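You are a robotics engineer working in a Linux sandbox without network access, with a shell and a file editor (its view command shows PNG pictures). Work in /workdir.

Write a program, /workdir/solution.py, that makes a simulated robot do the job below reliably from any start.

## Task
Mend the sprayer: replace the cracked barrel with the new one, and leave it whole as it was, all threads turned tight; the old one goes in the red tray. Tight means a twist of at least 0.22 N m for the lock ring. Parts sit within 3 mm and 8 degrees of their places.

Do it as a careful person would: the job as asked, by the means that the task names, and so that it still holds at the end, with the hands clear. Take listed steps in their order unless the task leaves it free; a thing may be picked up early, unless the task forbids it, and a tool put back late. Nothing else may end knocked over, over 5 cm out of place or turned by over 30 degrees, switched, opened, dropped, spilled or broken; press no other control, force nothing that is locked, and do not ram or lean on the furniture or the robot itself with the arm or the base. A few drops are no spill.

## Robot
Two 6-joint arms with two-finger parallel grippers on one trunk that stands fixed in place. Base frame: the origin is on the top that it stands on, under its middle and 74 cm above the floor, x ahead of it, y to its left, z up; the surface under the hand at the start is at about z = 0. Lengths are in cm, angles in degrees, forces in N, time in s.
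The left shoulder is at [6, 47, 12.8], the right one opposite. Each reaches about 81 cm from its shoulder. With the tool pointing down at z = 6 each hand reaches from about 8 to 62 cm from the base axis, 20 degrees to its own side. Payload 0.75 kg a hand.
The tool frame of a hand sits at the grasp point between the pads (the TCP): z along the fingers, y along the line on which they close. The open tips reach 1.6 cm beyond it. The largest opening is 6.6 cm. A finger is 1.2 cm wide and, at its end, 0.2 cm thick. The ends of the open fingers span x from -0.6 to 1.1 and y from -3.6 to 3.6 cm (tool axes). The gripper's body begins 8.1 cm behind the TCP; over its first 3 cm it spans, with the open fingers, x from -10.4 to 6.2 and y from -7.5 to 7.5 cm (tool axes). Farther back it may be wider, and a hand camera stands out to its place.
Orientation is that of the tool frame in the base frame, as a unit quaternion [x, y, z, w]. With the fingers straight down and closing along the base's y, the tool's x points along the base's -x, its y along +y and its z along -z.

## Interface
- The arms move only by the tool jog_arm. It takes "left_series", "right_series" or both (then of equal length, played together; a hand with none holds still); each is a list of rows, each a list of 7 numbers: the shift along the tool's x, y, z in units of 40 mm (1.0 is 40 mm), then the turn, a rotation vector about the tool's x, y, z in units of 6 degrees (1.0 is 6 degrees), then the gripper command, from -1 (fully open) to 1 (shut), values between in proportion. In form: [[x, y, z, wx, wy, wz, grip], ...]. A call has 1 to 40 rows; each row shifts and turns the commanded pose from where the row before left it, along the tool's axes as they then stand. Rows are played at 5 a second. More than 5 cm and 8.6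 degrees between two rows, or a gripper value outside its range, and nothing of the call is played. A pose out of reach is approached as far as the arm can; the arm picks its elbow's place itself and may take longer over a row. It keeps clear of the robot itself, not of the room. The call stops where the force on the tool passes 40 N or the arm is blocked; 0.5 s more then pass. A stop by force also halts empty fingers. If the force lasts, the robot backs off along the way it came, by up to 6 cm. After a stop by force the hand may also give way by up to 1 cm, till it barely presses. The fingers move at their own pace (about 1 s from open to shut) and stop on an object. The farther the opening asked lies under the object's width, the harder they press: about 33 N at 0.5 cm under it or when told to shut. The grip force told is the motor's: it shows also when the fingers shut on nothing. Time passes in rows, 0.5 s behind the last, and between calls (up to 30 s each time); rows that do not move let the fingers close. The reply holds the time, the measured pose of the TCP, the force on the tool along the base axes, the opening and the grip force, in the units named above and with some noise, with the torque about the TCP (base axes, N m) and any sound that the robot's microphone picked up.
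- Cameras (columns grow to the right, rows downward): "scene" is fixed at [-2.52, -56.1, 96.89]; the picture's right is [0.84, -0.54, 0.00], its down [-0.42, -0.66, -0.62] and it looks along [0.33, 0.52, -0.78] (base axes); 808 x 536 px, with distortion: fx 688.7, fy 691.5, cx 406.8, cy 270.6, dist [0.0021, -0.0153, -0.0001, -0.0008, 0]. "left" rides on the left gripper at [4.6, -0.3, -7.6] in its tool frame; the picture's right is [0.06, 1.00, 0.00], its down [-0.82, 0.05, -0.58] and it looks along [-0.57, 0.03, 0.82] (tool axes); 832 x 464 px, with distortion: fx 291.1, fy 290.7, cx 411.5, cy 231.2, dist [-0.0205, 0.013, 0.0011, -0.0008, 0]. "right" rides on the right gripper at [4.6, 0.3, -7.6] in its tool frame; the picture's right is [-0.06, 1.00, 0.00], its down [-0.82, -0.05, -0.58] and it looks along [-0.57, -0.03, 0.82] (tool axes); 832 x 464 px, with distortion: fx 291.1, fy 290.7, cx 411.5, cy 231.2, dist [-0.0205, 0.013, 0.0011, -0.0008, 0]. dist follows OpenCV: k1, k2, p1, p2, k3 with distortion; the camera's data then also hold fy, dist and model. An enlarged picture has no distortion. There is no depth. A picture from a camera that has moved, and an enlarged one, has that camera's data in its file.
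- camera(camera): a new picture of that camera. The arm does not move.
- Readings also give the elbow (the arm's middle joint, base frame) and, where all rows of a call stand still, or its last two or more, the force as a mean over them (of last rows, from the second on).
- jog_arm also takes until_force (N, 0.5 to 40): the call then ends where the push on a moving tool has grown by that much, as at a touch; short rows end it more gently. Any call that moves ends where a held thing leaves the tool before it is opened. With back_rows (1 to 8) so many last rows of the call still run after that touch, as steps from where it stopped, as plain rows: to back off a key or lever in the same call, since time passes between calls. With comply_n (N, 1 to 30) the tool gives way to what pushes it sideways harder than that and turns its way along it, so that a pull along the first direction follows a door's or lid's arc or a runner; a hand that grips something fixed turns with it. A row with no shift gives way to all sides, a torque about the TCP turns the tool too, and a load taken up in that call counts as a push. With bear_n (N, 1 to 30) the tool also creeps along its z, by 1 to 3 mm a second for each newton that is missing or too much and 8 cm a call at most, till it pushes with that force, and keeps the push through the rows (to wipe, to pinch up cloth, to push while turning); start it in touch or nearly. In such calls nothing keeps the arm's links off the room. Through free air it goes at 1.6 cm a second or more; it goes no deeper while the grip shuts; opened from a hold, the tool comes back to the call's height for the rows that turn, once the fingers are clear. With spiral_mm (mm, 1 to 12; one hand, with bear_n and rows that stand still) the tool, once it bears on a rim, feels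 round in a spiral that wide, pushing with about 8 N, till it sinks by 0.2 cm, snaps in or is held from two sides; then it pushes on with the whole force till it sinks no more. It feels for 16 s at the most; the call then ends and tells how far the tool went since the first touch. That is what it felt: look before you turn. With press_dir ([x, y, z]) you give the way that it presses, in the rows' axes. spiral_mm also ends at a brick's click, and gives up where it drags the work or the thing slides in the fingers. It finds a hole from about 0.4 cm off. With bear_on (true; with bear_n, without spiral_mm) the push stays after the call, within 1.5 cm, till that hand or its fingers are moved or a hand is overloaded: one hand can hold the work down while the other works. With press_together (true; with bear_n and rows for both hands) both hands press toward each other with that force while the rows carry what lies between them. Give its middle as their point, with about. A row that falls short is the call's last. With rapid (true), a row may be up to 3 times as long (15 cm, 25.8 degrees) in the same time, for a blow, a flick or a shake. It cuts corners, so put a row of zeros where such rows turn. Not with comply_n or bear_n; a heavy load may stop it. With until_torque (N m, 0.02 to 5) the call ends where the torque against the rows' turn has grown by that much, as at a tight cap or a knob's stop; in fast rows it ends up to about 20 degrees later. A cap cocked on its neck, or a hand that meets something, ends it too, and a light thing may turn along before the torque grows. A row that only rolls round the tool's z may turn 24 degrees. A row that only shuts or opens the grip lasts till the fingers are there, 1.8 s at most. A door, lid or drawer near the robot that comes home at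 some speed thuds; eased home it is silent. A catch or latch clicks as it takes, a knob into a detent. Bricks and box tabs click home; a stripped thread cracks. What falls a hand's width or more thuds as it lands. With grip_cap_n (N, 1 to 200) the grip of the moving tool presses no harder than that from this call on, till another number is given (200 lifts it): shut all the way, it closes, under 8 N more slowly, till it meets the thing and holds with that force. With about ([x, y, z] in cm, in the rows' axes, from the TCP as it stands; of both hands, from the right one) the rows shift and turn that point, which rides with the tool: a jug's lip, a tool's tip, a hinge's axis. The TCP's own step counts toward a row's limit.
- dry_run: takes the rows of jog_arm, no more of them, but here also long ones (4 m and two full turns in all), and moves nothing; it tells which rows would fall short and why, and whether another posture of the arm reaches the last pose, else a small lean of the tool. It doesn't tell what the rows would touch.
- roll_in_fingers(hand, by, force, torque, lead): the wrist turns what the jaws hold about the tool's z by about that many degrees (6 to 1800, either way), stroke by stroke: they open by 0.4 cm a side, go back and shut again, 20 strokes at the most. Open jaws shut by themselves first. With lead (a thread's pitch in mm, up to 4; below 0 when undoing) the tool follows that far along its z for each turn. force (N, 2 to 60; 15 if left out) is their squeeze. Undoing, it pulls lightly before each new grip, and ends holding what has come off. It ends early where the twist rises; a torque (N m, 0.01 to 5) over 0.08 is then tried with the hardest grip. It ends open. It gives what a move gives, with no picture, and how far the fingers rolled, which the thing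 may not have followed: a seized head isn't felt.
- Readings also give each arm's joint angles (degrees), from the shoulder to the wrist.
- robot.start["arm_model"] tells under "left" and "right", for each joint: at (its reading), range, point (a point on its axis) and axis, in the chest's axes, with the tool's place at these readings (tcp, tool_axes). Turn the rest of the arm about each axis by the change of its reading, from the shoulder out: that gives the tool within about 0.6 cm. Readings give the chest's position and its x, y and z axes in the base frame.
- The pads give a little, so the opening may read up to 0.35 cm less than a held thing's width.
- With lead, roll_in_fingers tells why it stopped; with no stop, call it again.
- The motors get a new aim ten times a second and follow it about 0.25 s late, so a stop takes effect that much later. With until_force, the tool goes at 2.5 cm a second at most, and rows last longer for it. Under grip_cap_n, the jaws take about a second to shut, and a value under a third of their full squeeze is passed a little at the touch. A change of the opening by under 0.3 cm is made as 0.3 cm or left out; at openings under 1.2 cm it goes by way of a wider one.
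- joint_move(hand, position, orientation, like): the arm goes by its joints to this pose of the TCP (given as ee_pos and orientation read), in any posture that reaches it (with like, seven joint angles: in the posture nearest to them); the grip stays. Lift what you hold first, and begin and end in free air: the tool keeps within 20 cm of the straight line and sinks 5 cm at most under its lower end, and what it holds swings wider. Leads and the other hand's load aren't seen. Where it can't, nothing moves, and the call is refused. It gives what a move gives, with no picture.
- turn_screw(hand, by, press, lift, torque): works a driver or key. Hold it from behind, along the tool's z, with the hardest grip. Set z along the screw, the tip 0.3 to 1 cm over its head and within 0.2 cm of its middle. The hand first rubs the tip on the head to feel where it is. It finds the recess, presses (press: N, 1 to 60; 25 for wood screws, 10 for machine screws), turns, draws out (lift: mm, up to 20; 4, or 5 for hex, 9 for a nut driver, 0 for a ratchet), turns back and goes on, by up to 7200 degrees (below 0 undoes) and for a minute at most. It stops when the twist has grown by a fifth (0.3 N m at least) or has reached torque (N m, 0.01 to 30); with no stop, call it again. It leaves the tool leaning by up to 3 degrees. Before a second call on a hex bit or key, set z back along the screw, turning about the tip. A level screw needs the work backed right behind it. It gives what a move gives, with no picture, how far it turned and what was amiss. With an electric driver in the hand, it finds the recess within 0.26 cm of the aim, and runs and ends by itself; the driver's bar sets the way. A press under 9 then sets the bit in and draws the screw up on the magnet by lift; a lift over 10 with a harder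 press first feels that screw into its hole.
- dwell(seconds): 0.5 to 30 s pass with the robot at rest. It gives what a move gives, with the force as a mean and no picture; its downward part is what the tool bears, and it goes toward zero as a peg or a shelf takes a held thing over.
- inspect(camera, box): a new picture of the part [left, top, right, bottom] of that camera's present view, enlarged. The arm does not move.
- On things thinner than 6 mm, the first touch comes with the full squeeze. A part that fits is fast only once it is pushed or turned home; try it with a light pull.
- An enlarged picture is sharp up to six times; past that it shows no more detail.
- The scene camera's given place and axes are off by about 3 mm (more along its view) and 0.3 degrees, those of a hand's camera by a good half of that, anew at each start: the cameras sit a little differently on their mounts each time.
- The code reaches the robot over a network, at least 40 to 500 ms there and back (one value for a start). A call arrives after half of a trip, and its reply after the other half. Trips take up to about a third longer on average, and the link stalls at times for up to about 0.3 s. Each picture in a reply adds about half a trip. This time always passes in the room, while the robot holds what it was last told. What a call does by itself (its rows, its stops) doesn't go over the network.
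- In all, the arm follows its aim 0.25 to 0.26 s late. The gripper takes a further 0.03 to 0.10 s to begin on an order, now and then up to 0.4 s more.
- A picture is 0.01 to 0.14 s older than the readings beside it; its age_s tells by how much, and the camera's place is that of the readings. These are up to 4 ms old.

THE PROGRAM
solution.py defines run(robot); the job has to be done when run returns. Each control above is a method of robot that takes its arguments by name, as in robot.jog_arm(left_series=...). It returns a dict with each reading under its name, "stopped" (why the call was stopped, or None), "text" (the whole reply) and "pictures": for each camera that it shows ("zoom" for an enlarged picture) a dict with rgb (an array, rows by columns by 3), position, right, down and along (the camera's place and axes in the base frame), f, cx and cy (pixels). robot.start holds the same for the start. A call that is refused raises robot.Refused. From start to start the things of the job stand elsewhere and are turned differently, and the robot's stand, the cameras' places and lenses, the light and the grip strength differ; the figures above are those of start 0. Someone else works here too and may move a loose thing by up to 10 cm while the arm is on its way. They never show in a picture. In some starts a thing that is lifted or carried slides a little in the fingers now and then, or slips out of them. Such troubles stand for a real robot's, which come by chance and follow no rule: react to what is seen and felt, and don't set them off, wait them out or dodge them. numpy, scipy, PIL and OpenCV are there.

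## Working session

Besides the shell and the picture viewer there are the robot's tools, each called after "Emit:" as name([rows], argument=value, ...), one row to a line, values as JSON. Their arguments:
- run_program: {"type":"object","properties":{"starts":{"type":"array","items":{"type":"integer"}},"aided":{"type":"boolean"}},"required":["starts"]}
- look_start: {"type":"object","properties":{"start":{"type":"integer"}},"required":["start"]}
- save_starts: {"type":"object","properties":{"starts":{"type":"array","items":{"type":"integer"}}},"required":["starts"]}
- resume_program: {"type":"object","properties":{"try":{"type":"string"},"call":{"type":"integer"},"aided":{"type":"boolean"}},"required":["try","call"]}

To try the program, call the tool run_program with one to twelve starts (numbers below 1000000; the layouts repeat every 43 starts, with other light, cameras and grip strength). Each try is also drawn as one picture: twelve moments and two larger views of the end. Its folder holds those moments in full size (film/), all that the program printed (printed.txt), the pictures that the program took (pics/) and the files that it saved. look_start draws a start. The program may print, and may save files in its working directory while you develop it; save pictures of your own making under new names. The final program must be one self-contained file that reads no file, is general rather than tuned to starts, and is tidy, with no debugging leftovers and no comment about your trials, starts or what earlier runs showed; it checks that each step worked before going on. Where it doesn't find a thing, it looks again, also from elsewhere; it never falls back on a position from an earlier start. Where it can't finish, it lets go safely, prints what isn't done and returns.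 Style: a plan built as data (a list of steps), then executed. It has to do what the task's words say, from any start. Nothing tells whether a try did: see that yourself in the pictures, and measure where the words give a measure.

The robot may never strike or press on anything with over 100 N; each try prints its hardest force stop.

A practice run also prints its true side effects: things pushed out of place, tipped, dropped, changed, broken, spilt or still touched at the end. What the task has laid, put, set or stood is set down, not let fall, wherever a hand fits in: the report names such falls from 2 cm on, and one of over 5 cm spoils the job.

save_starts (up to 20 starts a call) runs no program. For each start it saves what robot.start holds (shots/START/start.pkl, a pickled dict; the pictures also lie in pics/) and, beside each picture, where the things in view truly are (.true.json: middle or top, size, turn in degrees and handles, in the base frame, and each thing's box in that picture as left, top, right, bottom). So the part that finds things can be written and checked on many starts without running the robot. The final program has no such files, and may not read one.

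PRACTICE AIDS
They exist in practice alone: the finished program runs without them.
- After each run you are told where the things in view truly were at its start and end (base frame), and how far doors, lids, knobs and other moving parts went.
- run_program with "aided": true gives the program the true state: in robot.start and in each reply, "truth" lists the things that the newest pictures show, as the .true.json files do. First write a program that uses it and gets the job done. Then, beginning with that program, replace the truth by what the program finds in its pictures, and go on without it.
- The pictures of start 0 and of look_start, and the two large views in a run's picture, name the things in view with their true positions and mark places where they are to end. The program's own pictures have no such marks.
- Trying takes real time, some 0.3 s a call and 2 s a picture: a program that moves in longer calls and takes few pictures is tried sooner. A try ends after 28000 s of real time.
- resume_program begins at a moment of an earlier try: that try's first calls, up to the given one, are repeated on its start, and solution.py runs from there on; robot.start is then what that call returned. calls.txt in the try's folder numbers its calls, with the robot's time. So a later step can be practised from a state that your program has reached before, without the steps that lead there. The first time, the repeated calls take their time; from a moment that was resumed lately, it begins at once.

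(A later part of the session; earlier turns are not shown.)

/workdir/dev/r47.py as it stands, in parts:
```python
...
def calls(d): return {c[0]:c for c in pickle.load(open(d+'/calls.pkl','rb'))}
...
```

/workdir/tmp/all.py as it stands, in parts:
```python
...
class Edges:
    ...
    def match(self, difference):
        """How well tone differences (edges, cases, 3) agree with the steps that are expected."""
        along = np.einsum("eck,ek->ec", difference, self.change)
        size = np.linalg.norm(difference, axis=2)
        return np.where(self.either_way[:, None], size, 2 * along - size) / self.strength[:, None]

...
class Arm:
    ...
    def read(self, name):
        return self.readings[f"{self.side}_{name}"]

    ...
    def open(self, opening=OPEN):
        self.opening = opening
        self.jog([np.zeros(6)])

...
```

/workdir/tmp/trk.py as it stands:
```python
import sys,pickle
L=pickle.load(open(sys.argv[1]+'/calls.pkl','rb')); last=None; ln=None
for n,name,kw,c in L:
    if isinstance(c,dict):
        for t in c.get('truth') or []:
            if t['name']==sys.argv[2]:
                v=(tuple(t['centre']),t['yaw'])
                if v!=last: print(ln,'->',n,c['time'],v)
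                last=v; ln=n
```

```bash
cd /workdir; grep -n "=== STEP" runs/054_start321/trace.txt; awk '/=== STEP 9 /,/=== STEP 11 /' runs/054_start321/trace.txt | cut -c1-200 | head -150
```

```text
2:  0    0.0  === STEP 0 look over the table real 1 s
27: 12   29.4  === STEP 1 choose a place to work real 61 s
30: 12   29.4  === STEP 2 bring the new barrel within reach real 70 s
51: 31   88.1  === STEP 3 slide the sprayer there and steady it real 129 s
68: 46  124.2  === STEP 4 take off the dosing cup real 185 s
91: 67  166.6  === STEP 5 take out the plunger real 296 s
115: 87  211.1  === STEP 6 unscrew the lock ring real 388 s
180:146  331.2  === STEP 7 put the cracked barrel in the red tray real 678 s
212:169  382.0  === STEP 8 put in the new barrel real 759 s
240:191  425.9  === STEP 9 put on the lock ring real 823 s
267:212  471.7  === STEP 10 turn the lock ring tight real 927 s
332:264  570.4  === STEP 10 turn the lock ring tight real 1143 s
400:323  691.0  === STEP 11 put in the plunger real 1425 s
428:344  734.9  === STEP 12 put on the dosing cup real 1500 s
455:364  774.5  === STEP 13 slide the sprayer back and see that it is whole real 1609 s
484:383  812.1  === STEP 14 see that the cracked barrel is still in the tray real 1670 s
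495:388  821.2  === STEP 15 take the hands clear real 1678 s
191  425.9  === STEP 9 put on the lock ring real 823 s
191  425.9  install lock ring
191  425.9   look_for lock ring
191  425.9   bring lock ring
191  425.9   hold_sprayer
191  425.9   pick_up L lock ring <[29.95 55.1  -0.  ] y30 t0.0> <[0.15 0.   2.05] y180 t180.0>
192  432.8    travel L <[30.08 55.17  9.05] y-150 t180.0> off [ 0.05 -0.37  0.  ] 0.6 q [ 18. -13. 132.  -1.  61. -11.]
193  432.8    locate lock ring m0.93 q0.93 s1.00 [29.96 55.09  1.24] y30.1 t1.6 TRUE [29.3, 55.4, 1.3] y-10 t0
195  437.1    settle L 1 calls off [ 0.03  0.1  -0.  ] 0.3
196  437.1    locate lock ring m0.93 q0.93 s1.00 [29.95 55.11  1.31] y30.1 t0.6 TRUE [29.3, 55.4, 1.3] y-10 t0
198  441.2    settle L 1 calls off [ 0.    0.01 -0.1 ] 0.3
199  443.0    shut L [200] None [30.   55.16  1.87] w5.24 F[3.  1.5 6. ] tw0.00 q6 -10.8
200  445.2   insert lock ring
201  452.0    travel L <[22.51  4.56 22.39] y124 t179.9> off [ 0.24  0.1  -0.52] 1.6 q [-69.  20.  64.   2.  97. -13.]
202  452.0    locate sprayer m0.78 q0.78 s0.60 [22.38  4.59  7.83] y-131.2 t0.9 TRUE [22.2, 4.5, 7.9] y-131 t0
202  452.0    hold q0.90 s0.72 /1 foot [0.21 0.04 1.65] axis [ -0.07  -0.29 -57.3 ] mid [22.67  4.85 21.52] TRUE [22.4, 4.9, 21.4] y-97 t2 h 20.29
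203  455.2    settle L 1 calls off [ 0.18 -0.07 -0.04] 0.4
204  455.2    locate sprayer m0.74 q0.74 s0.63 [22.41  4.59  7.88] y-131.1 t0.8 TRUE [22.2, 4.5, 7.9] y-131 t0
204  455.2    hold q0.90 s0.74 /1 foot [0.25 0.   1.63] axis [ -0.46   0.73 -57.29] mid [22.69  4.45 20.91] TRUE [22.5, 4.5, 20.7] y-97 t1 h 19.63
206  459.5    settle L 2 calls off [ 0.01 -0.01 -0.1 ] 0.1
206  459.5    eases_to 15.20 0.55
208  465.0     bear L [4.00 3.53] 2.85 [22.45  4.49 17.06] w5.24 F[  4.3 -11.5   6.7] tw0.05 q6 -13.3
209  467.6     bear L [4.00 1.75] -0.00 [22.46  4.5  17.06] w5.24 F[  3.3 -10.1   8.7] tw0.02 q6 -13.3
210  469.4    open L [] None [22.48  4.52 17.04] w6.60 F[ 0.   3.2 -1.5] tw0.01 q6 -13.3
212  471.7   locate sprayer m0.78 q0.78 s0.95 [22.35  4.64  7.92] y-130.3 t0.5 TRUE [22.1, 4.6, 8.0] y-130 t1
212  471.7   spot lock ring 15.2 q0.93 h15.35 t2; q0.90 h15.40 t2; q0.90 h15.51 t1; q0.46 h16.77 t5; TRUE [22.1, 4.7, 16.5] y-99 t1
212  471.7  PRINT done: put on the lock ring
212  471.7  === STEP 10 turn the lock ring tight real 927 s
212  471.7  tighten
212  471.7   install lock ring
212  471.7    look_for lock ring
212  471.7   grip_in_sprayer lock ring 150
212  471.7    hold_sprayer
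213  478.5    travel L <[22.35  4.75 21.8 ] y-99 t179.5> off [ 0.02 -0.2   0.21] 0.5 q [ -69.   19.   66.    1.   95. -150.]
214  478.5    locate sprayer m0.81 q0.81 s0.89 [22.57  4.48  7.86] y-129.8 t0.9 TRUE [22.1, 4.6, 7.9] y-130 t1
216  481.1    locate sprayer m0.87 q0.87 s0.89 [22.54  4.47  7.84] y-130.2 t0.9 TRUE [22.1, 4.6, 7.9] y-130 t0
218  485.4    settle L 1 calls off [-0.03  0.01 -0.32] 0.3
219  487.4    shut L [200] None [22.46  4.74 16.8 ] w5.37 F[ 2.8 -9.3 -0.5] tw0.03 q6 -149.9
220  488.8       NOTE jog_arm ['stopped in row 2 (left hand): the torque grew by the amount asked; the commanded pose is now the measured one']
220  488.8    roll L [70 10.00] True [22.48  4.75 16.8 ] w5.37 F[0.2 1.4 0.3] tw-0.35 q6 -146.7
221  489.9    roll L [1.00 1.00] False [22.46  4.75 16.8 ] w5.37 F[-2.3  4.8 -0.9] tw0.04 q6 -148.0
222  491.1    roll L [1.00 1.00] False [22.45  4.75 16.8 ] w5.37 F[-2.3  7.7  0.6] tw0.04 q6 -147.6
223  492.2    roll L [1.00 1.00] False [22.45  4.75 16.8 ] w5.37 F[0.4 0.2 0.1] tw0.06 q6 -146.7
224  493.4    roll L [1.00 1.00] False [22.48  4.75 16.8 ] w5.37 F[-1.3  1.6  0.3] tw0.24 q6 -146.4
225  494.6    roll L [1.00 1.00] False [22.5   4.75 16.79] w5.37 F[-2.1  4.8 -0.4] tw0.37 q6 -146.2
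225  494.6   stroke True wound 4 []
226  495.9   open L [] None [22.51  4.75 16.79] w6.60 F[-2.3  5.8 -1.6] tw-0.01 q6 -144.1
227  498.2   unscrew
227  498.2    look_for lock ring
227  498.2    grip_in_sprayer lock ring -46.01
227  498.2     hold_sprayer
228  504.6     travel L <[22.49  4.64 21.8 ] y65 t179.1> off [ 0.05  0.01 -0.19] 0.3 q [-69.  19.  67.   1.  94.  46.]
229  504.6     locate sprayer m0.85 q0.85 s0.90 [22.46  4.63  7.86] y-131.1 t0.3 TRUE [22.1, 4.5, 7.9] y-130 t0
231  507.2     locate sprayer m0.83 q0.83 s0.91 [22.48  4.6   7.83] y-131.1 t0.3 TRUE [22.1, 4.5, 7.9] y-130 t0
233  511.6     settle L 1 calls off [-0.08 -0.06 -0.08] 0.3
234  513.6     shut L [200] None [22.47  4.63 16.95] w5.20 F[  5.  -14.7   3.2] tw0.03 q6 46.1
235  514.9    roll L [-6 3.00] False [22.45  4.64 16.96] w5.20 F[  4.5 -10.6   0.5] tw-0.10 q6 41.0
236  516.3    roll L [-6 3.00] False [22.4   4.76 16.97] w5.20 F[ 2.3 -3.9  0.8] tw-0.57 q6 37.5
237  517.6    roll L [-6 3.00] False [22.2   4.83 17.02] w5.24 F[ 1.2 -3.3  2.1] tw-0.81 q6 33.0
238  519.0    roll L [-6 3.00] False [21.98  4.88 17.09] w5.24 F[0.7 0.1 0.4] tw-0.81 q6 27.4
239  520.5    roll L [-6 3.00] False [21.74  4.81 17.21] w5.24 F[-2.2  3.9  1.1] tw-0.98 q6 21.7
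240  521.8    roll L [-6 3.00] False [21.41  4.68 17.3 ] w5.24 F[ 1.3 -4.9  7.7] tw-0.82 q6 15.4
241  523.2    roll L [-6 3.00] False [21.11  4.61 17.35] w5.24 F[-5.7  8.1  0.3] tw-0.87 q6 9.5
242  524.5    roll L [-6 3.00] False [20.71  4.56 17.37] w5.24 F[-6.2  9.2  1. ] tw-0.94 q6 3.9
243  525.9    roll L [-6 3.00] False [20.4   4.43 17.43] w5.24 F[-7.9  8.7  0.3] tw-1.01 q6 -1.6
244  527.2    roll L [-6 3.00] False [19.93  4.28 17.45] w5.24 F[-7.9  3.6  3.1] tw-1.08 q6 -7.6
245  528.5    open L [] None [21.17  4.5  17.42] w6.60 F[-3.4 -1.1 -0.1] tw-0.03 q6 -13.3
246  530.9    grip_in_sprayer lock ring -150
246  530.9     hold_sprayer
247  536.6     travel L <[22.51  4.68 21.8 ] y-39 t179.7> off [-0.1  -0.17  0.32] 0.4 q [-69.  19.  65.   0.  95. 150.]
248  536.6      hunt sprayer q0.87 s0.94 <[19.34  6.02  0.22] y-102 t3.8> 2.5s
248  536.6     locate sprayer m0.85 q0.87 s0.94 [19.41  5.39  8.1 ] y-102.5 t3.8 TRUE [18.9, 5.4, 8.2] y-102 t3
248  536.6     stand_afresh
249  541.9      open R [5.00] None [16.21 -1.88  9.16] w5.03 F[-1.9 -1.9  0.5] tw-0.04 q6 -151.6
250  541.9      locate sprayer m0.94 q0.95 s0.92 [19.1   6.12  7.82] y-102.4 t0.6 TRUE [18.6, 6.1, 7.9] y-102 t0
250  541.9      errors L [-0.08 -0.12 -0.2  -1.28 -1.21 -0.56]
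251  544.6      shut R [200] None [16.18 -1.86  9.17] w1.29 F[2.  1.4 0.1] tw0.00 q6 -151.6
252  544.6     locate sprayer m0.92 q0.92 s0.93 [18.97  6.07  7.89] y-102.6 t0.3 TRUE [18.6, 6.1, 7.9] y-102 t0
254  547.6     locate sprayer m0.92 q0.92 s0.87 [18.99  6.04  7.87] y-102.7 t0.3 TRUE [18.6, 6.1, 7.9] y-102 t0
256  551.7     settle L 1 calls off [ 0.03 -0.01 -0.02] 0.4
257  553.7     shut L [200] None [18.86  6.07 17.14] w5.37 F[ 2.  -4.5  8.4] tw-0.00 q6 146.2
257  553.7    ring_comes_off
258  556.1       NOTE jog_arm ['stopped in row 7 (left hand): the held thing left the tool; the commanded pose is now the measured one']
258  556.1     TROUBLE the left arm was stopped: stopped in row 7 (left hand): the held thing left the tool; the commanded pose is now the measured one
258  556.1  PRINT turn the lock ring tight: the left arm was stopped: stopped in row 7 (left hand): the held thing left the tool; the commanded pose is now the measured one
258  556.1  recover
259  558.1   open L [] None [18.86  6.44 17.14] w6.60 F[-1.4  5.7 -2. ] tw0.01 q6 75.4
260  561.5   find sprayer
261  564.8    travel L <[15.37 17.58 27.  ] y108 t180.0> off [ 0.1  -0.1  -0.16] 0.5 q [-72.  -9.  92.   0.  97.   0.]
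262  564.8    locate sprayer m0.85 q0.88 s1.00 [15.85  5.62  7.91] y-79.0 t2.6 TRUE [15.8, 5.5, 8.0] y-78 t2
262  564.8   let_go_of_sprayer
263  567.9    open R [5.00] None [16.83 -2.12  9.02] w5.00 F[ 1.2 -0.2 -0.9] tw0.08 q6 -151.4
264  570.4  === STEP 10 turn the lock ring tight real 1143 s
264  570.4  tighten
264  570.4   install lock ring
264  570.4    look_for lock ring
264  570.4   grip_in_sprayer lock ring 150
264  570.4    hold_sprayer
265  573.8     travel L <[29. 47. 33.] y180 t180.0> off [-0.13  0.12 -0.46] 1.3 q [  1. -21.  93.  -1. 109.   1.]
266  573.8     work place <[16.  7.  0.] y-79 t0.0> back 39.0 39.0
266  573.8     take_handle aside 15 pitch 15 r 0.9
267  578.3      travel R <[20.59 -9.33 10.47] y-61 t102.5> off [-0.11 -0.13  0.36] 0.5 q [  41.   16.  131.   96.   71. -147.]
268  578.3      locate sprayer m0.77 q0.77 s0.78 [15.52  6.07  8.03] y-79.1 t0.2 TRUE [15.8, 5.9, 7.9] y-78 t0
268  578.3      errors R [-0.14  0.11 -0.06 -0.11  1.85 -1.32]
270  583.4      settle R 1 calls off [ 0.03 -0.04 -0.08] 0.5
271  585.5      shut R [200] None [17.28 -2.63  9.34] w1.50 F[-5.  -6.1  3.2] tw-0.11 q6 -144.1
271  585.5     slide <[16.  7.  0.] y-79 t0.0>
273  590.6     travel L <[13.13 18.54 27.  ] y104 t180.0> off [-0.25  0.32  0.2 ] 0.9 q [-77. -13.  96.   1.  97.  -1.]
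273  590.6     stand_afresh
274  592.5      open R [5.00] None [17.82 -1.92  9.35] w5.00 F[-0.3 -0.2 -0.3] tw-0.05 q6 -143.4
275  592.5      locate sprayer m0.91 q0.92 s1.00 [16.27  6.83  7.82] y-76.9 t0.7 TRUE [16.2, 6.6, 7.9] y-77 t0
275  592.5      errors L [-0.09 -0.13 -0.22 -1.2  -1.41 -0.56]
276  595.4      shut R [200] None [17.82 -1.92  9.35] w1.50 F[0.8 0.3 0.2] tw-0.07 q6 -143.5
277  600.7    travel L <[16.35  6.8  21.8 ] y-106 t180.0> off [ 0.12 -0.04 -0.34] 1.1 q [ -75.   12.   77.   -0.   92. -149.]
278  600.7    locate sprayer m0.91 q0.91 s0.87 [16.54  6.41  7.83] y-77.0 t0.5 TRUE [16.2, 6.7, 7.9] y-77 t0
280  603.3    locate sprayer m0.92 q0.92 s0.87 [16.56  6.42  7.84] y-77.0 t0.5 TRUE [16.2, 6.7, 7.9] y-77 t0
282  607.6    settle L 1 calls off [0.05 0.03 0.02] 0.6
283  609.6    shut L [200] None [16.48  6.71 17.07] w5.30 F[-0.8  3.8  0.6] tw-0.03 q6 -149.8
284  612.4    roll L [70 10.00] False [16.54  6.64 17.03] w5.30 F[ 0.8 -4.  10.2] tw0.11 q6 -80.5
285  614.7    roll L [70 10.00] False [16.46  6.55 16.94] w5.30 F[ 0.7 -4.4  8.3] tw0.03 q6 -10.5
286  617.0    roll L [70 10.00] False [16.39  6.62 16.82] w5.27 F[-0.6  2.   2.2] tw0.10 q6 59.3
287  619.4    roll L [70 10.00] False [16.42  6.59 16.74] w5.27 F[ 0.9 -3.7  6.6] tw0.05 q6 129.4
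287  619.4   stroke False wound 279 [0.11 0.03 0.1  0.05]
288  620.8   open L [] None [16.45  6.74 16.56] w6.56 F[ 0.7 -3.5  4.1] tw0.05 q6 129.8
290  626.8   roll L [-279.94] False [16.48  6.58 21.77] w6.56 F[ 1.4 -8.6  0.3] tw-0.00 q6 -149.5
290  626.8   grip_in_sprayer lock ring 150
290  626.8    hold_sprayer
291  628.0    travel L <[16.49  6.6  21.8 ] y-106 t179.5> off [0.07 0.15 0.1 ] 0.3 q [ -75.   11.   78.    0.   91. -150.]
292  628.0    locate sprayer m0.92 q0.92 s0.87 [16.61  6.41  7.85] y-77.6 t0.6 TRUE [16.2, 6.7, 7.9] y-77 t0
294  630.6    locate sprayer m0.91 q0.91 s0.87 [16.6   6.41  7.82] y-77.6 t0.5 TRUE [16.2, 6.7, 7.9] y-77 t0
296  634.7    settle L 1 calls off [-0.05 -0.02 -0.07] 0.5
297  636.8    shut L [200] None [16.48  6.63 16.6 ] w5.37 F[-0.8  4.2  0.2] tw-0.04 q6 -150.0
298  640.0    roll L [70 10.00] False [16.5   6.57 16.52] w5.37 F[ 0.9 -2.   6.5] tw0.06 q6 -80.6
299  642.3    roll L [70 10.00] False [16.44  6.51 16.47] w5.37 F[0.  0.6 5.5] tw0.01 q6 -10.5
300  644.6    roll L [70 10.00] False [16.41  6.56 16.38] w5.37 F[ 1.3 -5.5 11.6] tw0.11 q6 59.6
301  648.6    roll L [45 3.00] False [16.42  6.58 16.33] w5.37 F[ 0.4 -2.   6.7] tw0.11 q6 104.6
302  651.3    roll L [25.36 3.00] False [16.44  6.58 16.3 ] w5.37 F[-0.7  0.3  4.8] tw0.06 q6 129.9
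302  651.3   stroke False wound 559 [0.11 0.03 0.1  0.05 0.06 0.01 0.11 0.11 0.06]
303  652.7   open L [] None [16.46  6.59 16.29] w6.60 F[-0.1  2.1  2.2] tw0.03 q6 130.1
305  658.9   roll L [-280.54] False [16.46  6.55 21.5 ] w6.60 F[-0.9  2.4 -5.1] tw-0.04 q6 -149.7
305  658.9   grip_in_sprayer lock ring 150
305  658.9    hold_sprayer
306  660.1    travel L <[16.54  6.61 21.8 ] y-106 t179.5> off [-0.1  -0.02 -0.17] 0.2 q [ -76.   11.   78.    0.   90. -150.]
307  660.1    locate sprayer m0.92 q0.92 s0.87 [16.59  6.4   7.85] y-77.6 t0.6 TRUE [16.2, 6.6, 7.9] y-77 t0
309  662.6    locate sprayer m0.92 q0.92 s0.86 [16.6   6.42  7.85] y-77.6 t0.5 TRUE [16.2, 6.6, 7.9] y-77 t0
311  666.9    settle L 1 calls off [-0.05 -0.04 -0.2 ] 0.2
312  669.0    shut L [200] None [16.49  6.57 16.51] w5.30 F[0.  1.  3.4] tw0.06 q6 -149.6
313  673.4    roll L [45 3.00] False [16.48  6.56 16.46] w5.30 F[-2.   5.   0.1] tw0.05 q6 -105.3
314  677.3    roll L [45 3.00] False [16.45  6.52 16.44] w5.30 F[-2.5  7.8 -0.6] tw0.07 q6 -60.4
315  680.4       NOTE jog_arm ['stopped in row 11 (left hand): the torque grew by the amount asked; the commanded pose is now the measured one']
```

```bash
cd /workdir; awk '/=== STEP 13 /,/=== STEP 15 /' runs/054_start322/trace.txt | cut -c1-200 | head -60; awk '/=== STEP 0 /,/=== STEP 4 /' runs/054_start322/trace.txt | cut -c1-200 | head -120; grep -n "locate red tray" runs/054_start322/trace.txt | cut -c1-200
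```

```text
328  652.1  === STEP 13 slide the sprayer back and see that it is whole real 1363 s
328  652.1  install dosing cup
328  652.1   look_for dosing cup
328  652.1  put_sprayer_back
329  655.2   travel L <[29. 47. 33.] y180 t180.0> off [ 0.29  0.02 -0.21] 1.3 q [  1. -21.  92.  -1. 109.   1.]
330  655.2   locate red tray m0.90 q0.93 s0.92 [23.89 10.88 -0.46] y97.6 t2.2 TRUE [23.0, 8.2, 1.2] y-83 t0
330  655.2   let_go_of_sprayer
331  657.3    open R [5.00] None [31.26 16.84  9.53] w5.03 F[-1.  -0.4  0. ] tw-0.07 q6 -121.0
332  659.7   find sprayer [R]
333  664.4    travel R <[20.17 -4.75 27.  ] y-109 t180.0> off [ 0.15 -0.34 -0.29] 0.3 q [ 71.  19.  57.  -0. 104.  -0.]
334  664.4    locate sprayer m0.92 q0.92 s1.00 [30.68 25.78  8.25] y-91.1 t1.3 TRUE [30.3, 26.0, 7.9] y-91 t0
334  664.4    errors R [ 0.29  0.47 -0.3  -3.13  0.23  0.78]
334  664.4  find sprayer [R]
335  666.2   travel R <[20.52 -4.81 27.  ] y-109 t180.0> off [-0.29 -0.25  0.89] 1.2 q [ 71.  19.  55.   0. 106.  -0.]
336  666.2   locate sprayer m0.93 q0.93 s1.00 [30.9  25.42  7.91] y-91.3 t0.6 TRUE [30.3, 26.0, 7.9] y-91 t0
336  666.2   errors R [ 0.3   0.45 -0.29 -3.26  0.33  0.82]
336  666.2  spot dosing cup 16.5 q0.99 h16.51 t1; q0.99 h16.55 t1; q0.35 h17.92 t4; q0.30 h19.61 t3; q0.43 h20.37 t2; TRUE [30.3, 26.1, 18.5] y-92 t0
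336  666.2  PRINT done: slide the sprayer back and see that it is whole
336  666.2  === STEP 14 see that the cracked barrel is still in the tray real 1384 s
336  666.2  keep_in_tray cracked barrel
336  666.2    find red tray
337  670.9     travel R <[ 29. -47.  33.] y180 t180.0> off [ 0.11 -0.24 -0.15] 1.4 q [ -2. -21.  92.   1. 110.  -1.]
338  673.9     travel L <[18.57 21.63 21.  ] y116 t180.0> off [-0.16  0.27  0.12] 1.1 q [-64. -15. 109.   1.  86.  -1.]
339  673.9     locate red tray m0.93 q0.96 s0.87 [23.18  7.26  0.69] y98.4 t4.5 TRUE [23.0, 8.2, 1.2] y-83 t0
339  673.9    find cracked barrel
340  676.1     travel L <[15.75 19.68 21.  ] y110 t180.0> off [ 0.17  0.22 -0.34] 0.8 q [-70. -13. 108.   0.  86.   0.]
341  676.1     locate cracked barrel m0.87 q0.87 s0.80 [19.81  8.35  5.01] y153.0 t0.2 TRUE [19.6, 9.2, 5.7] y108 t0
341  676.1   in tray True [1.56 3.18 5.52]
341  676.1  PRINT done: see that the cracked barrel is still in the tray
341  676.1  === STEP 15 take the hands clear real 1392 s
  0    0.0  === STEP 0 look over the table real 1 s
  0    0.0  survey
  1    2.0   travel R <[ 29. -47.  33.] y180 t180.0> off [ 0.32  0.03 -0.22] 0.4 q [ -0. -21.  92.   0. 109.   0.]
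  2    2.0    hunt sprayer q0.95 s1.00 <[ 22.07 -15.29  -0.28] y-88 t0.7> 8.9s
  2    2.0   locate sprayer m0.95 q0.95 s1.00 [ 22.15 -15.47   7.62] y-88.1 t0.7 TRUE [22.5, -16.4, 7.9] y-88 t0
  2    2.0    hunt red tray q0.92 s1.00 <[24.58  9.31 -0.74] y94 t2.8> 0.7s
  2    2.0   locate red tray m0.92 q0.92 s1.00 [24.61  9.36  0.45] y94.4 t2.8 
  2    2.0    hunt new barrel q0.98 s0.66 <[37.21 -7.25 -0.31] y1 t1.6> 2.8s
  2    2.0   locate new barrel m0.98 q0.98 s0.66 [37.34 -7.29  4.99] y0.5 t1.6 TRUE [37.8, -8.3, 5.3] y67 t0
  2    2.0   find sprayer [R]
  3   12.2    travel R <[ 16.72 -26.07  27.  ] y-117 t180.0> off [-0.24  0.01  0.17] 0.5 q [ 64. -23. 105.  -0.  99.   1.]
  4   12.2    locate sprayer m0.92 q0.93 s1.00 [ 20.8  -15.95   7.75] y-87.5 t3.6 TRUE [22.5, -16.4, 7.9] y-88 t0
  4   12.2    errors R [ 0.13  0.05 -0.2  -2.77 -0.23  0.1 ]
  4   12.2   find sprayer [L]
  5   15.9    travel R <[ 29. -47.  33.] y180 t180.0> off [-0.28  0.09 -0.42] 0.7 q [ -0. -22.  93.   1. 109.  -0.]
  6   19.5    travel L <[16.57  6.75 27.  ] y105 t180.0> off [ 0.1   0.26 -0.43] 1.2 q [-76.  12.  67.   1. 102.   0.]
  7   19.5    locate sprayer m0.95 q0.95 s1.00 [ 22.9  -15.82   7.19] y-90.3 t2.9 TRUE [22.5, -16.4, 7.9] y-88 t0
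  7   19.5    errors L [ 0.12 -0.21 -0.34 -2.34 -0.34 -2.58]
  7   19.5   find red tray [L]
  8   22.5    travel L <[19.29 20.12 21.  ] y116 t180.0> off [-0.11 -0.7  -0.16] 0.3 q [-64. -10. 105.  -0.  85.  -1.]
  9   22.5    locate red tray m0.95 q0.97 s1.00 [24.57  7.05  0.61] y93.0 t5.1 TRUE [24.4, 7.7, 1.2] y-88 t0
  9   22.5   find new barrel
 10   26.4    travel L <[29. 47. 33.] y180 t180.0> off [ 0.22  0.52 -0.72] 1.4 q [  2. -21.  93.  -1. 109.   2.]
 11   29.4    travel R <[ 29.91 -16.71  21.  ] y-128 t180.0> off [ 0.29 -0.6  -0.22] 1.0 q [51.  5. 87. -0. 88. -0.]
 12   29.4    locate new barrel m0.97 q1.00 s1.00 [38.62 -8.14  4.75] y0.5 t1.1 TRUE [37.8, -8.3, 5.3] y67 t0
 13   29.4  PRINT done: look over the table
 13   29.4  === STEP 1 choose a place to work real 44 s
 13   29.4  work place <[34. 23.  0.] y-88 t0.0> back 44.0 44.0
 13   29.4  PRINT done: choose a place to work
 13   29.4  === STEP 2 bring the new barrel within reach real 47 s
 13   29.4  bring new barrel
 13   29.4   take_for new barrel <bound method Handling.parking of <<run_path>.Job object at 0x7f4ddfd69e80>>
 13   29.4    let_go_of_sprayer
 13   29.4    pick_up R new barrel <[38.62 -8.14 -0.55] y1 t0.0> <[-0.2   0.   11.14] y180 t155.0>
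 14   35.4     travel R <[35.46 -8.17 16.93] y-179 t155.0> off [-0.09  0.04  0.01] 0.1 q [ 62.  17.  82. -23.  70.  67.]
 15   35.4     locate new barrel m0.99 q1.00 s1.00 [38.54 -8.92  5.17] y0.5 t0.6 TRUE [37.8, -8.3, 5.3] y67 t0
 17   39.2     settle R 1 calls off [ 0.03 -0.14  0.01] 0.4
 18   39.2     locate new barrel m1.00 q1.00 s1.00 [38.52 -8.95  5.27] y0.5 t0.6 TRUE [37.8, -8.3, 5.3] y67 t0
 21   43.7     settle R 2 calls off [-0.01 -0.05 -0.21] 0.3
 22   45.3     shut R [200] None [38.29 -9.1  10.89] w2.81 F[-4.1 -7.7 -0.2] tw0.03 q6 67.4
 23   47.4   park R
 24   52.9    travel R <[ 8.   12.8  15.14] y-90 t155.0> off [-0.3  -0.26  1.03] 1.5 q [88. 32. 60. -0. 63. -2.]
 25   52.9    hold q0.94 s0.85 /1 foot [ 4.25 -0.08  9.95] axis [-24.32   0.36 -51.88] mid [ 7.88 12.97 10.66] TRUE [7.0, 13.0, 10.2] y157 t2 h 5.40
 25   52.9    set_down R <[ 8. 13.  0.] y90 t0.0>
 26   55.5     settle R 1 calls off [0.41 0.04 0.13] 0.3
 28   60.7     bear R [3.00 3.50] 0.61 [ 8.4  12.86 11.28] w2.81 F[ 0.4 -2.3  5.2] tw0.08 q6 -3.6
 29   62.1     open R [5.75] None [ 8.41 12.77 11.1 ] w5.74 F[-0.1 -0.2  3.8] tw-0.03 q6 -3.6
 31   64.5     locate new barrel m0.95 q1.00 s1.00 [ 8.29 13.28  5.63] y89.9 t1.2 TRUE [7.5, 13.2, 5.3] y160 t0
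 31   64.5  PRINT done: bring the new barrel within reach
 31   64.5  === STEP 3 slide the sprayer there and steady it real 84 s
 31   64.5  hold_sprayer
 32   64.5   work place <[34. 23.  0.] y-88 t0.0> back 44.0 44.0
 32   64.5   take_handle aside 15 pitch 15 r -0.2
 33   73.4    travel R <[ 24.78 -31.75  11.13] y-73 t105.0> off [0.12 0.02 0.7 ] 2.3 q [  -8.    6.  142.   62.   91. -153.]
 34   73.4    locate sprayer m0.81 q0.81 s0.79 [ 23.33 -16.79   8.03] y-89.4 t1.2 TRUE [22.5, -16.4, 7.9] y-88 t0
 34   73.4    errors R [ 0.29  0.14 -0.17 -2.74 -0.28  0.99]
 36   77.7    settle R 1 calls off [-0.12 -0.09 -0.09] 0.4
 37   79.5    shut R [200] None [ 23.24 -25.66   9.27] w1.52 F[-0.9 -1.3  3.6] tw-0.02 q6 -155.0
 37   79.5   slide <[34. 23.  0.] y-88 t0.0>
 47  101.2   travel L <[24.58 30.91 27.  ] y139 t180.0> off [ 0.03 -0.12 -0.11] 0.4 q [-41. -21. 103.   0.  98.  -0.]
 47  101.2   stand_afresh
 48  102.7    open R [5.00] None [32.65 14.62  7.71] w4.96 F[-3.  -4.4  2. ] tw-0.06 q6 -108.2
 49  102.7    locate sprayer m0.92 q0.95 s1.00 [30.84 25.87  7.86] y-82.8 t0.6 TRUE [30.7, 26.0, 7.9] y-83 t0
 49  102.7    errors L [ 0.15 -0.19 -0.36 -2.57 -0.48 -2.65]
 50  105.2    shut R [200] None [32.86 14.47  7.5 ] w0.00 F[-4.9 -5.8  2.5] tw0.01 q6 -108.0
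 50  105.2    TROUBLE the fingers didn't close on the sprayer's handle
 50  105.2  PRINT slide the sprayer there and steady it: the fingers didn't close on the sprayer's handle
 50  105.2  recover
 51  106.2   open L [] None [24.52 30.66 26.85] w6.59 F[ 4.6 -2.5  2.9] tw-0.02 q6 -0.5
 52  108.0   open R [] None [32.88 14.48  7.47] w6.59 F[-5.5 -7.4  3.2] tw0.02 q6 -108.0
 53  110.2   find sprayer
 54  115.4    travel R <[ 29. -47.  33.] y180 t180.0> off [-0.27 -0.83 -0.21] 2.7 q [ -4. -22.  93.   3. 109.  -4.]
 55  116.8    travel L <[21.69 33.59 27.  ] y139 t180.0> off [ 0.11 -0.26  0.11] 0.4 q [-41. -28. 108.   0.  99.  -0.]
 56  116.8    locate sprayer m0.93 q0.93 s1.00 [30.66 25.78  7.9 ] y-86.5 t0.3 TRUE [30.5, 26.0, 7.9] y-87 t0
 56  116.8    errors L [ 0.16 -0.19 -0.35 -2.67 -0.57 -2.67]
 56  116.8   let_go_of_sprayer
 56  116.8  === STEP 3 slide the sprayer there and steady it real 183 s
 56  116.8  hold_sprayer
 57  120.2   travel L <[29. 47. 33.] y180 t180.0> off [-0.25  0.43 -0.37] 0.4 q [  1. -22.  93.  -0. 109.   1.]
 58  120.2   work place <[30.66 25.8   0.  ] y-87 t0.0> back 44.0 44.0
 58  120.2   take_handle aside 0 pitch 15 r 2.0
 59  126.3    travel R <[31.62 10.03 11.17] y-87 t105.0> off [ 0.18 -0.47 -0.77] 1.2 q [  54.   35.   92.  110.   40. -128.]
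 60  126.3    locate sprayer m0.79 q0.80 s0.90 [31.82 25.28  8.15] y-88.0 t0.5 TRUE [30.5, 26.0, 7.9] y-87 t0
 60  126.3    errors R [ 0.26  0.32 -0.24 -2.73 -0.27  0.78]
 61  126.3    locate sprayer m0.81 q0.81 s0.90 [31.85 25.3   8.01] y-88.0 t0.5 TRUE [30.5, 26.0, 7.9] y-87 t0
 61  126.3    errors R [ 0.25  0.42 -0.31 -2.7  -0.22  0.69]
 63  132.5    settle R 1 calls off [-0.13 -0.05 -0.03] 0.1
 64  134.3    shut R [200] None [32.08 16.5   9.42] w1.55 F[-4.5 -8.1  3.9] tw0.02 q6 -121.6
 64  134.3   slide <[30.66 25.8   0.  ] y-87 t0.0>
 66  138.4   travel L <[22.31 33.24 27.  ] y140 t180.0> off [-0.02  0.09  0.1 ] 0.7 q [-40. -27. 108.   0. 100.  -0.]
 66  138.4   stand_afresh
 67  139.8    open R [5.00] None [31.06 16.79  9.51] w4.96 F[-3.6 -5.9  2.4] tw-0.05 q6 -120.4
 68  139.8    locate sprayer m0.91 q0.92 s0.99 [30.25 25.71  7.94] y-85.9 t0.2 TRUE [30.1, 26.0, 7.9] y-86 t0
 68  139.8    errors L [ 0.16 -0.19 -0.32 -2.72 -0.61 -2.68]
 69  142.3    shut R [200] None [31.09 16.81  9.55] w1.37 F[ 1.1 -1.8  3. ] tw0.10 q6 -120.9
 69  142.3  PRINT done: slide the sprayer there and steady it
 69  142.3  === STEP 4 take off the dosing cup real 216 s
8:  2    2.0   locate red tray m0.92 q0.92 s1.00 [24.61  9.36  0.45] y94.4 t2.8 
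22:  9   22.5    locate red tray m0.95 q0.97 s1.00 [24.57  7.05  0.61] y93.0 t5.1 TRUE [24.4, 7.7, 1.2] y-88 t0
231:184  376.6    locate red tray m0.74 q0.97 s0.37 [23.2   7.7   1.23] y97.5 t1.0 TRUE [23.0, 8.2, 1.2] y-83 t0
232:185  376.6    locate red tray m0.75 q0.96 s0.39 [23.23  7.7   1.26] y97.6 t1.8 TRUE [23.0, 8.2, 1.2] y-83 t0
242:193  395.4      locate red tray m0.87 q0.88 s0.84 [23.09  7.35  0.75] y97.8 t4.1 TRUE [23.0, 8.2, 1.2] y-83 t0
420:330  655.2   locate red tray m0.90 q0.93 s0.92 [23.89 10.88 -0.46] y97.6 t2.2 TRUE [23.0, 8.2, 1.2] y-83 t0
438:339  673.9     locate red tray m0.93 q0.96 s0.87 [23.18  7.26  0.69] y98.4 t4.5 TRUE [23.0, 8.2, 1.2] y-83 t0
```

```bash
cd /workdir; cat dev/bows.py; cat dev/st.py; ls runs/054_start322; ls runs/054_start322/pics | head -20
```

```text
exec(open('st.py').read())
import glob,re,time
seen={}
for d in sorted(glob.glob('../runs/0[345][0-9]_start*')):
    if int(d[8:11]) in (35,36,37,43,45,47,53) and os.path.exists(d+'/points.pkl') and 13 in pickle.load(open(d+'/points.pkl','rb')): seen[int(d.split('start')[1])%43]=d
def bow(j,a,b):
    P=np.array([w.p for w in j.sliding_poses(a,b)]); A=b.p-a.p
    return 'bow %.2f room %.1f'%((P[8]-(a.p+b.p)/2)@np.cross(UP,A)/max(A@A,1e-6), j.bench.distances(P+UP,[SPRAYER]).min()-5.3)
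for k in sorted(seen)[int(sys.argv[1])::2]:
    d=seen[k]; job=state(d,3); t=time.time(); job.choose_work_place(); t=time.time()-t
    old=re.findall(r'work place <(\[.*?\] y\S+)',open(d+'/trace.txt').read())[1]
    j2=state(d,13)
    print(k,d[8:],'old',old,'new',_f(job.work_place),bow(job,job.sprayer,job.work_place),'rate %.1f'%job.rate_handle_grasps(job.sprayer,job.work_place,AT_WORK).max(),'%.0fs'%t,'| back',bow(j2,j2.sprayer,j2.first_place),'%.1f'%j2.rate_handle_grasps(j2.sprayer,j2.first_place,AT_REST).max(),flush=True)
import os,sys
os.environ['OMP_NUM_THREADS']='1'; os.environ['OPENBLAS_NUM_THREADS']='1'
exec(open("load.py").read()); RESUME=UPTO=None
_t=open('tail.py').read(); exec(_t[:_t.index('class _Rec')]); exec('class _Rec: pass'); exec(_t[_t.index('class _P('):_t.index('def run(')])
exec(_t[_t.index("def _f("):_t.index("def _trace(")])
def state(d,step):
    job=_loads(pickle.load(open(d+'/points.pkl','rb'))[step][1])
    for a in job.arms: a.__dict__.setdefault('misses',[])
    b=job.bench
    if np.ndim(b.back)==0:
        b.back=np.full(151,35.); b.redraw()
        for t,p in list(b.places.items()): b.note(t,p)
        if job.first_place: b.back=np.maximum(b.back,job.first_place.p[0]+7.8)
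    b.redraw(); return job
def things(d):
    T=[]
    for n,name,kw,r in pickle.load(open(d+'/calls.pkl','rb'))[:14]:
        if not isinstance(r,str): T+=r.get('truth') or []
    return T
def chart_image(b):
    col=np.array([(60,60,60),(170,170,170),(0,0,200),(255,255,255)],np.uint8)
    im=np.ascontiguousarray(cv2.resize(col[b.ground][::-1,::-1],None,fx=3,fy=3,interpolation=cv2.INTER_NEAREST)); return im
def px(p): return (int((75-p[1])*3+1),int((75-p[0])*3+1))
calls.pkl
calls.txt
film
film.png
fits.pkl
pics
points.pkl
printed.txt
solution.py
trace.txt
000_left.json
000_left.png
000_right.json
000_right.png
000_scene.json
000_scene.png
002_scene.json
002_scene.png
005_right.json
005_right.png
009_left.json
009_left.png
011_left.json
011_left.png
015_right.json
015_right.png
016_scene.json
016_scene.png
018_right.json
018_right.png
```

```bash
cd /workdir/dev; cat > /tmp/x.py <<'E'
import pickle,numpy as np
np.set_printoptions(precision=1,suppress=True,linewidth=200)
L=pickle.load(open('/workdir/runs/054_start322/calls.pkl','rb'))
for n,name,kw,r in L:
    if 36<=n<=48:
        rows=np.array(kw.get('right_series',[[0]*7]))
        print(n,name,len(rows),(rows[:,:3].sum(0)*4),r['right_ee_pos'],r['right_grip_width'],np.array(r['right_contact_force']),np.array(r['right_joint angles']), r['stopped'])
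        print('     ',[l for l in r['text'].split('\n') if not l.startswith(('left_','right_','chest','time'))])
E
python3 /tmp/x.py; python3 ../tmp/trk.py ../runs/054_start322 'hand sprayer' | head -20
```

```text
36 jog_arm 4 [0.  0.1 2.4] [24.02, -25.52, 9.8] 5.03 [1.8 0.  2.3] [   6.5    7.3    0.   147.7   78.6   79.9 -156. ] None
      ["right joints allow a turn about the tool's z of: [330.0, -20.0]"]
37 jog_arm 2 [0. 0. 0.] [24.02, -25.44, 9.76] 1.52 [-0.9 -1.3  3.6] [   6.7    7.4    0.   147.7   78.8   79.8 -156. ] None
      ["right joints allow a turn about the tool's z of: [330.0, -20.0]"]
38 jog_arm 8 [-0.8 -6.3  2.5] [29.19, -21.49, 9.87] 1.52 [-6.5 -2.8  3.2] [  13.5   13.9    0.   135.3   83.1   77.8 -149.4] None
      ["right joints allow a turn about the tool's z of: [320.0, -20.0]"]
39 jog_arm 7 [-0.7 -5.3  2.8] [33.61, -17.67, 10.01] 1.52 [-6.8 -3.4  2.7] [  18.    20.4    0.   123.1   85.2   76.5 -143.4] None
      ["right joints allow a turn about the tool's z of: [310.0, -30.0]"]
40 jog_arm 5 [-0.3 -2.5  1.7] [35.7, -15.39, 10.06] 1.48 [-6.9 -4.5  4.5] [  20.3   23.7    0.   117.1   86.8   75.4 -140.7] None
      ["right joints allow a turn about the tool's z of: [310.0, -30.0]"]
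41 jog_arm 6 [-0.8 -3.7  3.7] [38.57, -10.91, 10.13] 1.44 [-8.4 -5.8  6.5] [  24.8   29.4    0.   106.    88.5   73.1 -134.7] None
      ["right joints allow a turn about the tool's z of: [310.0, -40.0]"]
42 jog_arm 6 [-0.9 -2.3  4.5] [39.96, -6.11, 10.22] 1.44 [-7.  -7.5  6.9] [  29.7   34.     0.    96.6   89.8   69.6 -129.2] None
      ["right joints allow a turn about the tool's z of: [300.0, -40.0]"]
43 jog_arm 7 [-1.1 -1.   5.4] [39.82, -0.66, 10.29] 1.41 [-6.5 -8.6  8.4] [  35.4   38.5    0.    87.8   91.4   65.6 -124.5] None
      ["right joints allow a turn about the tool's z of: [300.0, -50.0]"]
44 jog_arm 5 [-0.5  0.1  3. ] [39.48, 2.17, 10.3] 1.41 [-6.5 -9.2 10. ] [  38.3   40.9    0.    83.2   92.1   63.5 -122.1] None
      ["right joints allow a turn about the tool's z of: [290.0, -50.0]"]
45 jog_arm 7 [-1.2  0.7  6.2] [37.28, 7.83, 10.19] 1.41 [ -5.5 -10.8  11.6] [  44.8   44.5    0.    76.1   93.5   57.5 -118.2] None
      ["right joints allow a turn about the tool's z of: [290.0, -50.0]"]
46 jog_arm 8 [-1.3  0.9  6.5] [34.41, 14.18, 9.44] 1.41 [-3.  -7.5  7.2] [  51.4   51.7    0.    62.9   90.8   53.  -109.7] None
      ["right joints allow a turn about the tool's z of: [280.0, -60.0]"]
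47 jog_arm 1 [0 0 0] [34.32, 14.21, 9.38] 1.37 [-5.1 -9.9  7.2] [  51.5   51.8    0.    62.8   90.6   53.  -109.5] None
      ["left joints allow a turn about the tool's z of: [170.0, -170.0]"]
48 jog_arm 1 [0. 0. 0.] [33.03, 14.7, 8.48] 4.96 [-3.  -4.4  2. ] [  52.7   52.3    0.    62.8   89.8   52.8 -109.2] None
      ["right joints allow a turn about the tool's z of: [280.0, -60.0]"]
None -> 1 2.0 ((22.5, -16.4, 7.9), -88.0)
37 -> 38 82.0 ((27.5, -12.4, 7.9), -88.0)
38 -> 39 84.3 ((31.7, -8.5, 7.9), -86.0)
39 -> 40 86.1 ((33.5, -6.3, 7.9), -84.0)
40 -> 41 88.1 ((35.9, -1.8, 7.9), -81.0)
41 -> 42 90.1 ((37.0, 2.9, 7.9), -79.0)
42 -> 43 92.3 ((36.7, 8.4, 7.9), -78.0)
43 -> 44 94.1 ((36.4, 11.2, 7.9), -78.0)
44 -> 45 96.3 ((34.2, 16.8, 8.1), -79.0)
45 -> 46 98.7 ((31.2, 22.9, 8.6), -78.0)
46 -> 47 101.2 ((31.2, 22.9, 8.7), -78.0)
47 -> 48 102.7 ((30.7, 26.0, 7.9), -83.0)
49 -> 50 105.2 ((30.5, 26.0, 7.9), -87.0)
64 -> 65 135.7 ((30.1, 26.0, 7.9), -86.0)
68 -> 69 142.3 ((29.9, 26.0, 7.9), -89.0)
69 -> 70 144.1 ((29.9, 26.0, 7.9), -90.0)
97 -> 98 201.0 ((30.0, 26.0, 7.9), -90.0)
98 -> 99 203.4 ((29.9, 26.0, 7.9), -90.0)
115 -> 116 238.8 ((29.9, 26.0, 7.9), -89.0)
142 -> 143 288.3 ((30.0, 26.0, 7.9), -89.0)Traceback (most recent call last):
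  File "/workdir/dev/../tmp/trk.py", line 8, in <module>
    if v!=last: print(ln,'->',n,c['time'],v)
                                ~^^^^^^^^
KeyError: 'time'
```

View /workdir/runs/054_start322/film.png

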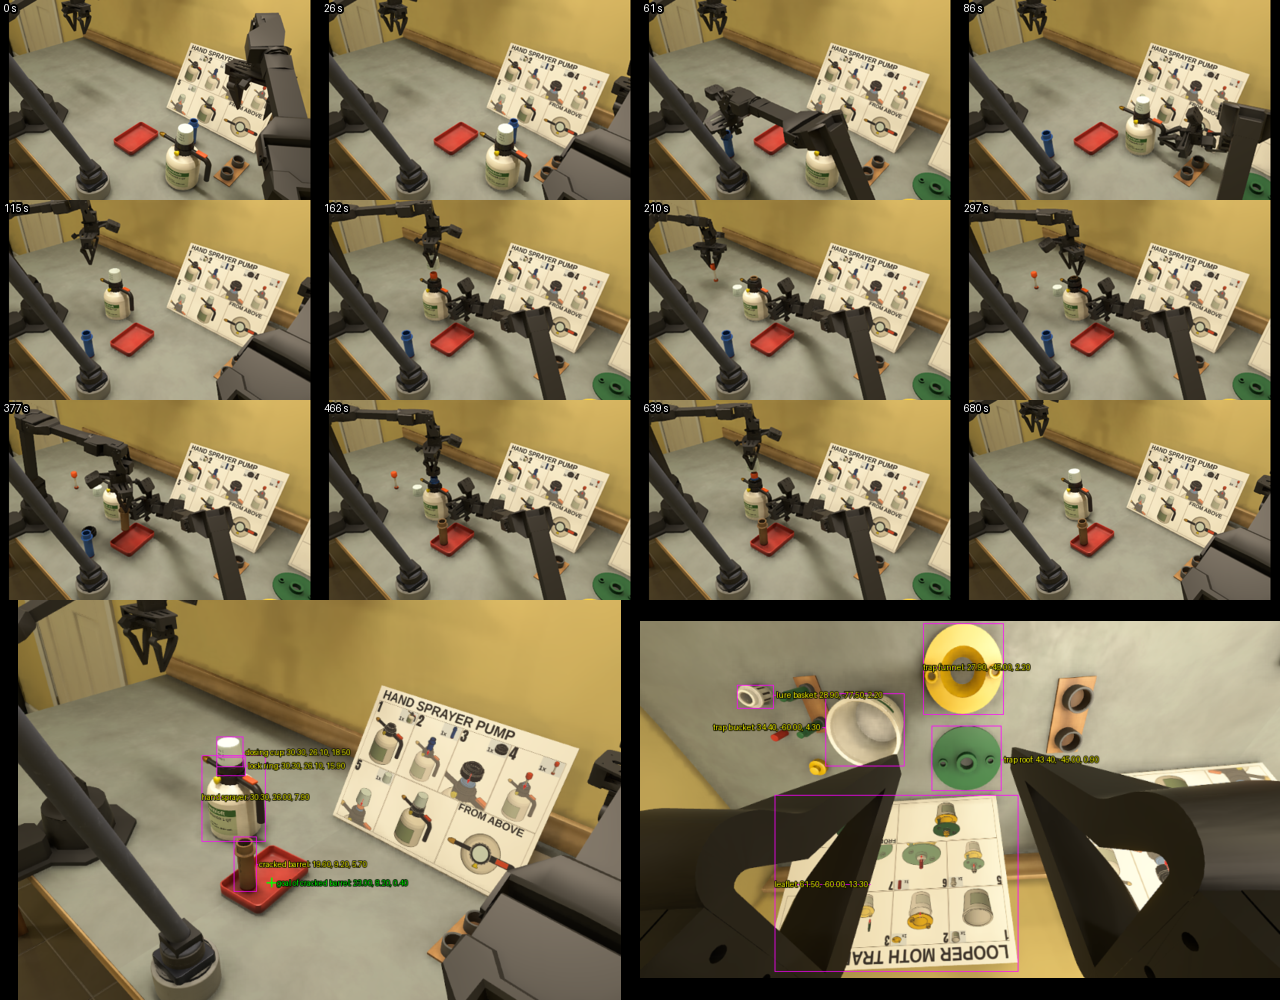

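```bash
cd /workdir/dev; cat > slides.py <<'E'
import pickle,glob,re,sys,os,numpy as np
np.set_printoptions(precision=1,suppress=True,linewidth=220)
for d in sorted(glob.glob('../runs/0%s_start*'%sys.argv[1])):
    if not os.path.exists(d+'/trace.txt'): continue
    T=open(d+'/trace.txt').read().split('\n'); L={n:(name,kw,r) for n,name,kw,r in pickle.load(open(d+'/calls.pkl','rb'))}
    for l in T:
        m=re.match(r'\s*(\d+)\s+\S+\s+slide <',l)
        if not m: continue
        n=int(m[1]); k=n+1; rows=[]
        while k in L and not isinstance(L[k][2],str) and 'right_series' in L[k][1] and L[k][1]['right_series'][0][6]>0.9:
            k+=1
        if k-n<4: continue
        def st(j):
            r=L[j][2]; t=[t for t in r.get('truth') or [] if t['name']=='hand sprayer']
            p=np.array(r['right_ee_pos']); return np.hypot(p[0]-6,p[1]+47),p[2],r['right_contact_force'][2],(t[0].get('tilt',0) if t else -1)
        S=np.array([st(j) for j in range(n,k)])
        o=next((j for j in range(k,k+4) if j in L and 'right_series' in L[j][1]),None)
        dz=st(o)[1]-S[-1,1] if o else 0
        print(d[8:],'reach %.0f->%.0f'%(S[0,0],S[-1,0]),'Fz',S[:,2],'tilt',S[:,3].astype(int),'dz at opening %.2f'%dz)
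E
python3 slides.py '5[34]'; python3 slides.py 45
```

```text
053_start270 reach 40->43 Fz [ 3.4 -4.7 -5.6 -5.6 -1.8] tilt [0 0 0 0 0] dz at opening -0.07
053_start270 reach 42->40 Fz [ 1.6 -0.7 -0.6 -3.4 -0.4] tilt [0 0 0 0 0] dz at opening -0.06
053_start272 reach 41->49 Fz [4.  3.4 5.1 4.3] tilt [0 0 0 0] dz at opening -0.33
045_start227 reach 40->42 Fz [ 2.5 -5.8 -7.8 -5.1 -0.2] tilt [0 0 0 0 0] dz at opening 0.01Traceback (most recent call last):
  File "/workdir/dev/slides.py", line 16, in <module>
    S=np.array([st(j) for j in range(n,k)])
                ~~^^^
  File "/workdir/dev/slides.py", line 15, in st
    p=np.array(r['right_ee_pos']); return np.hypot(p[0]-6,p[1]+47),p[2],r['right_contact_force'][2],(t[0].get('tilt',0) if t else -1)
               ~^^^^^^^^^^^^^^^^
KeyError: 'right_ee_pos'
Traceback (most recent call last):
  File "/workdir/dev/slides.py", line 16, in <module>
    S=np.array([st(j) for j in range(n,k)])
                ~~^^^
  File "/workdir/dev/slides.py", line 15, in st
    p=np.array(r['right_ee_pos']); return np.hypot(p[0]-6,p[1]+47),p[2],r['right_contact_force'][2],(t[0].get('tilt',0) if t else -1)
               ~^^^^^^^^^^^^^^^^
KeyError: 'right_ee_pos'
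```

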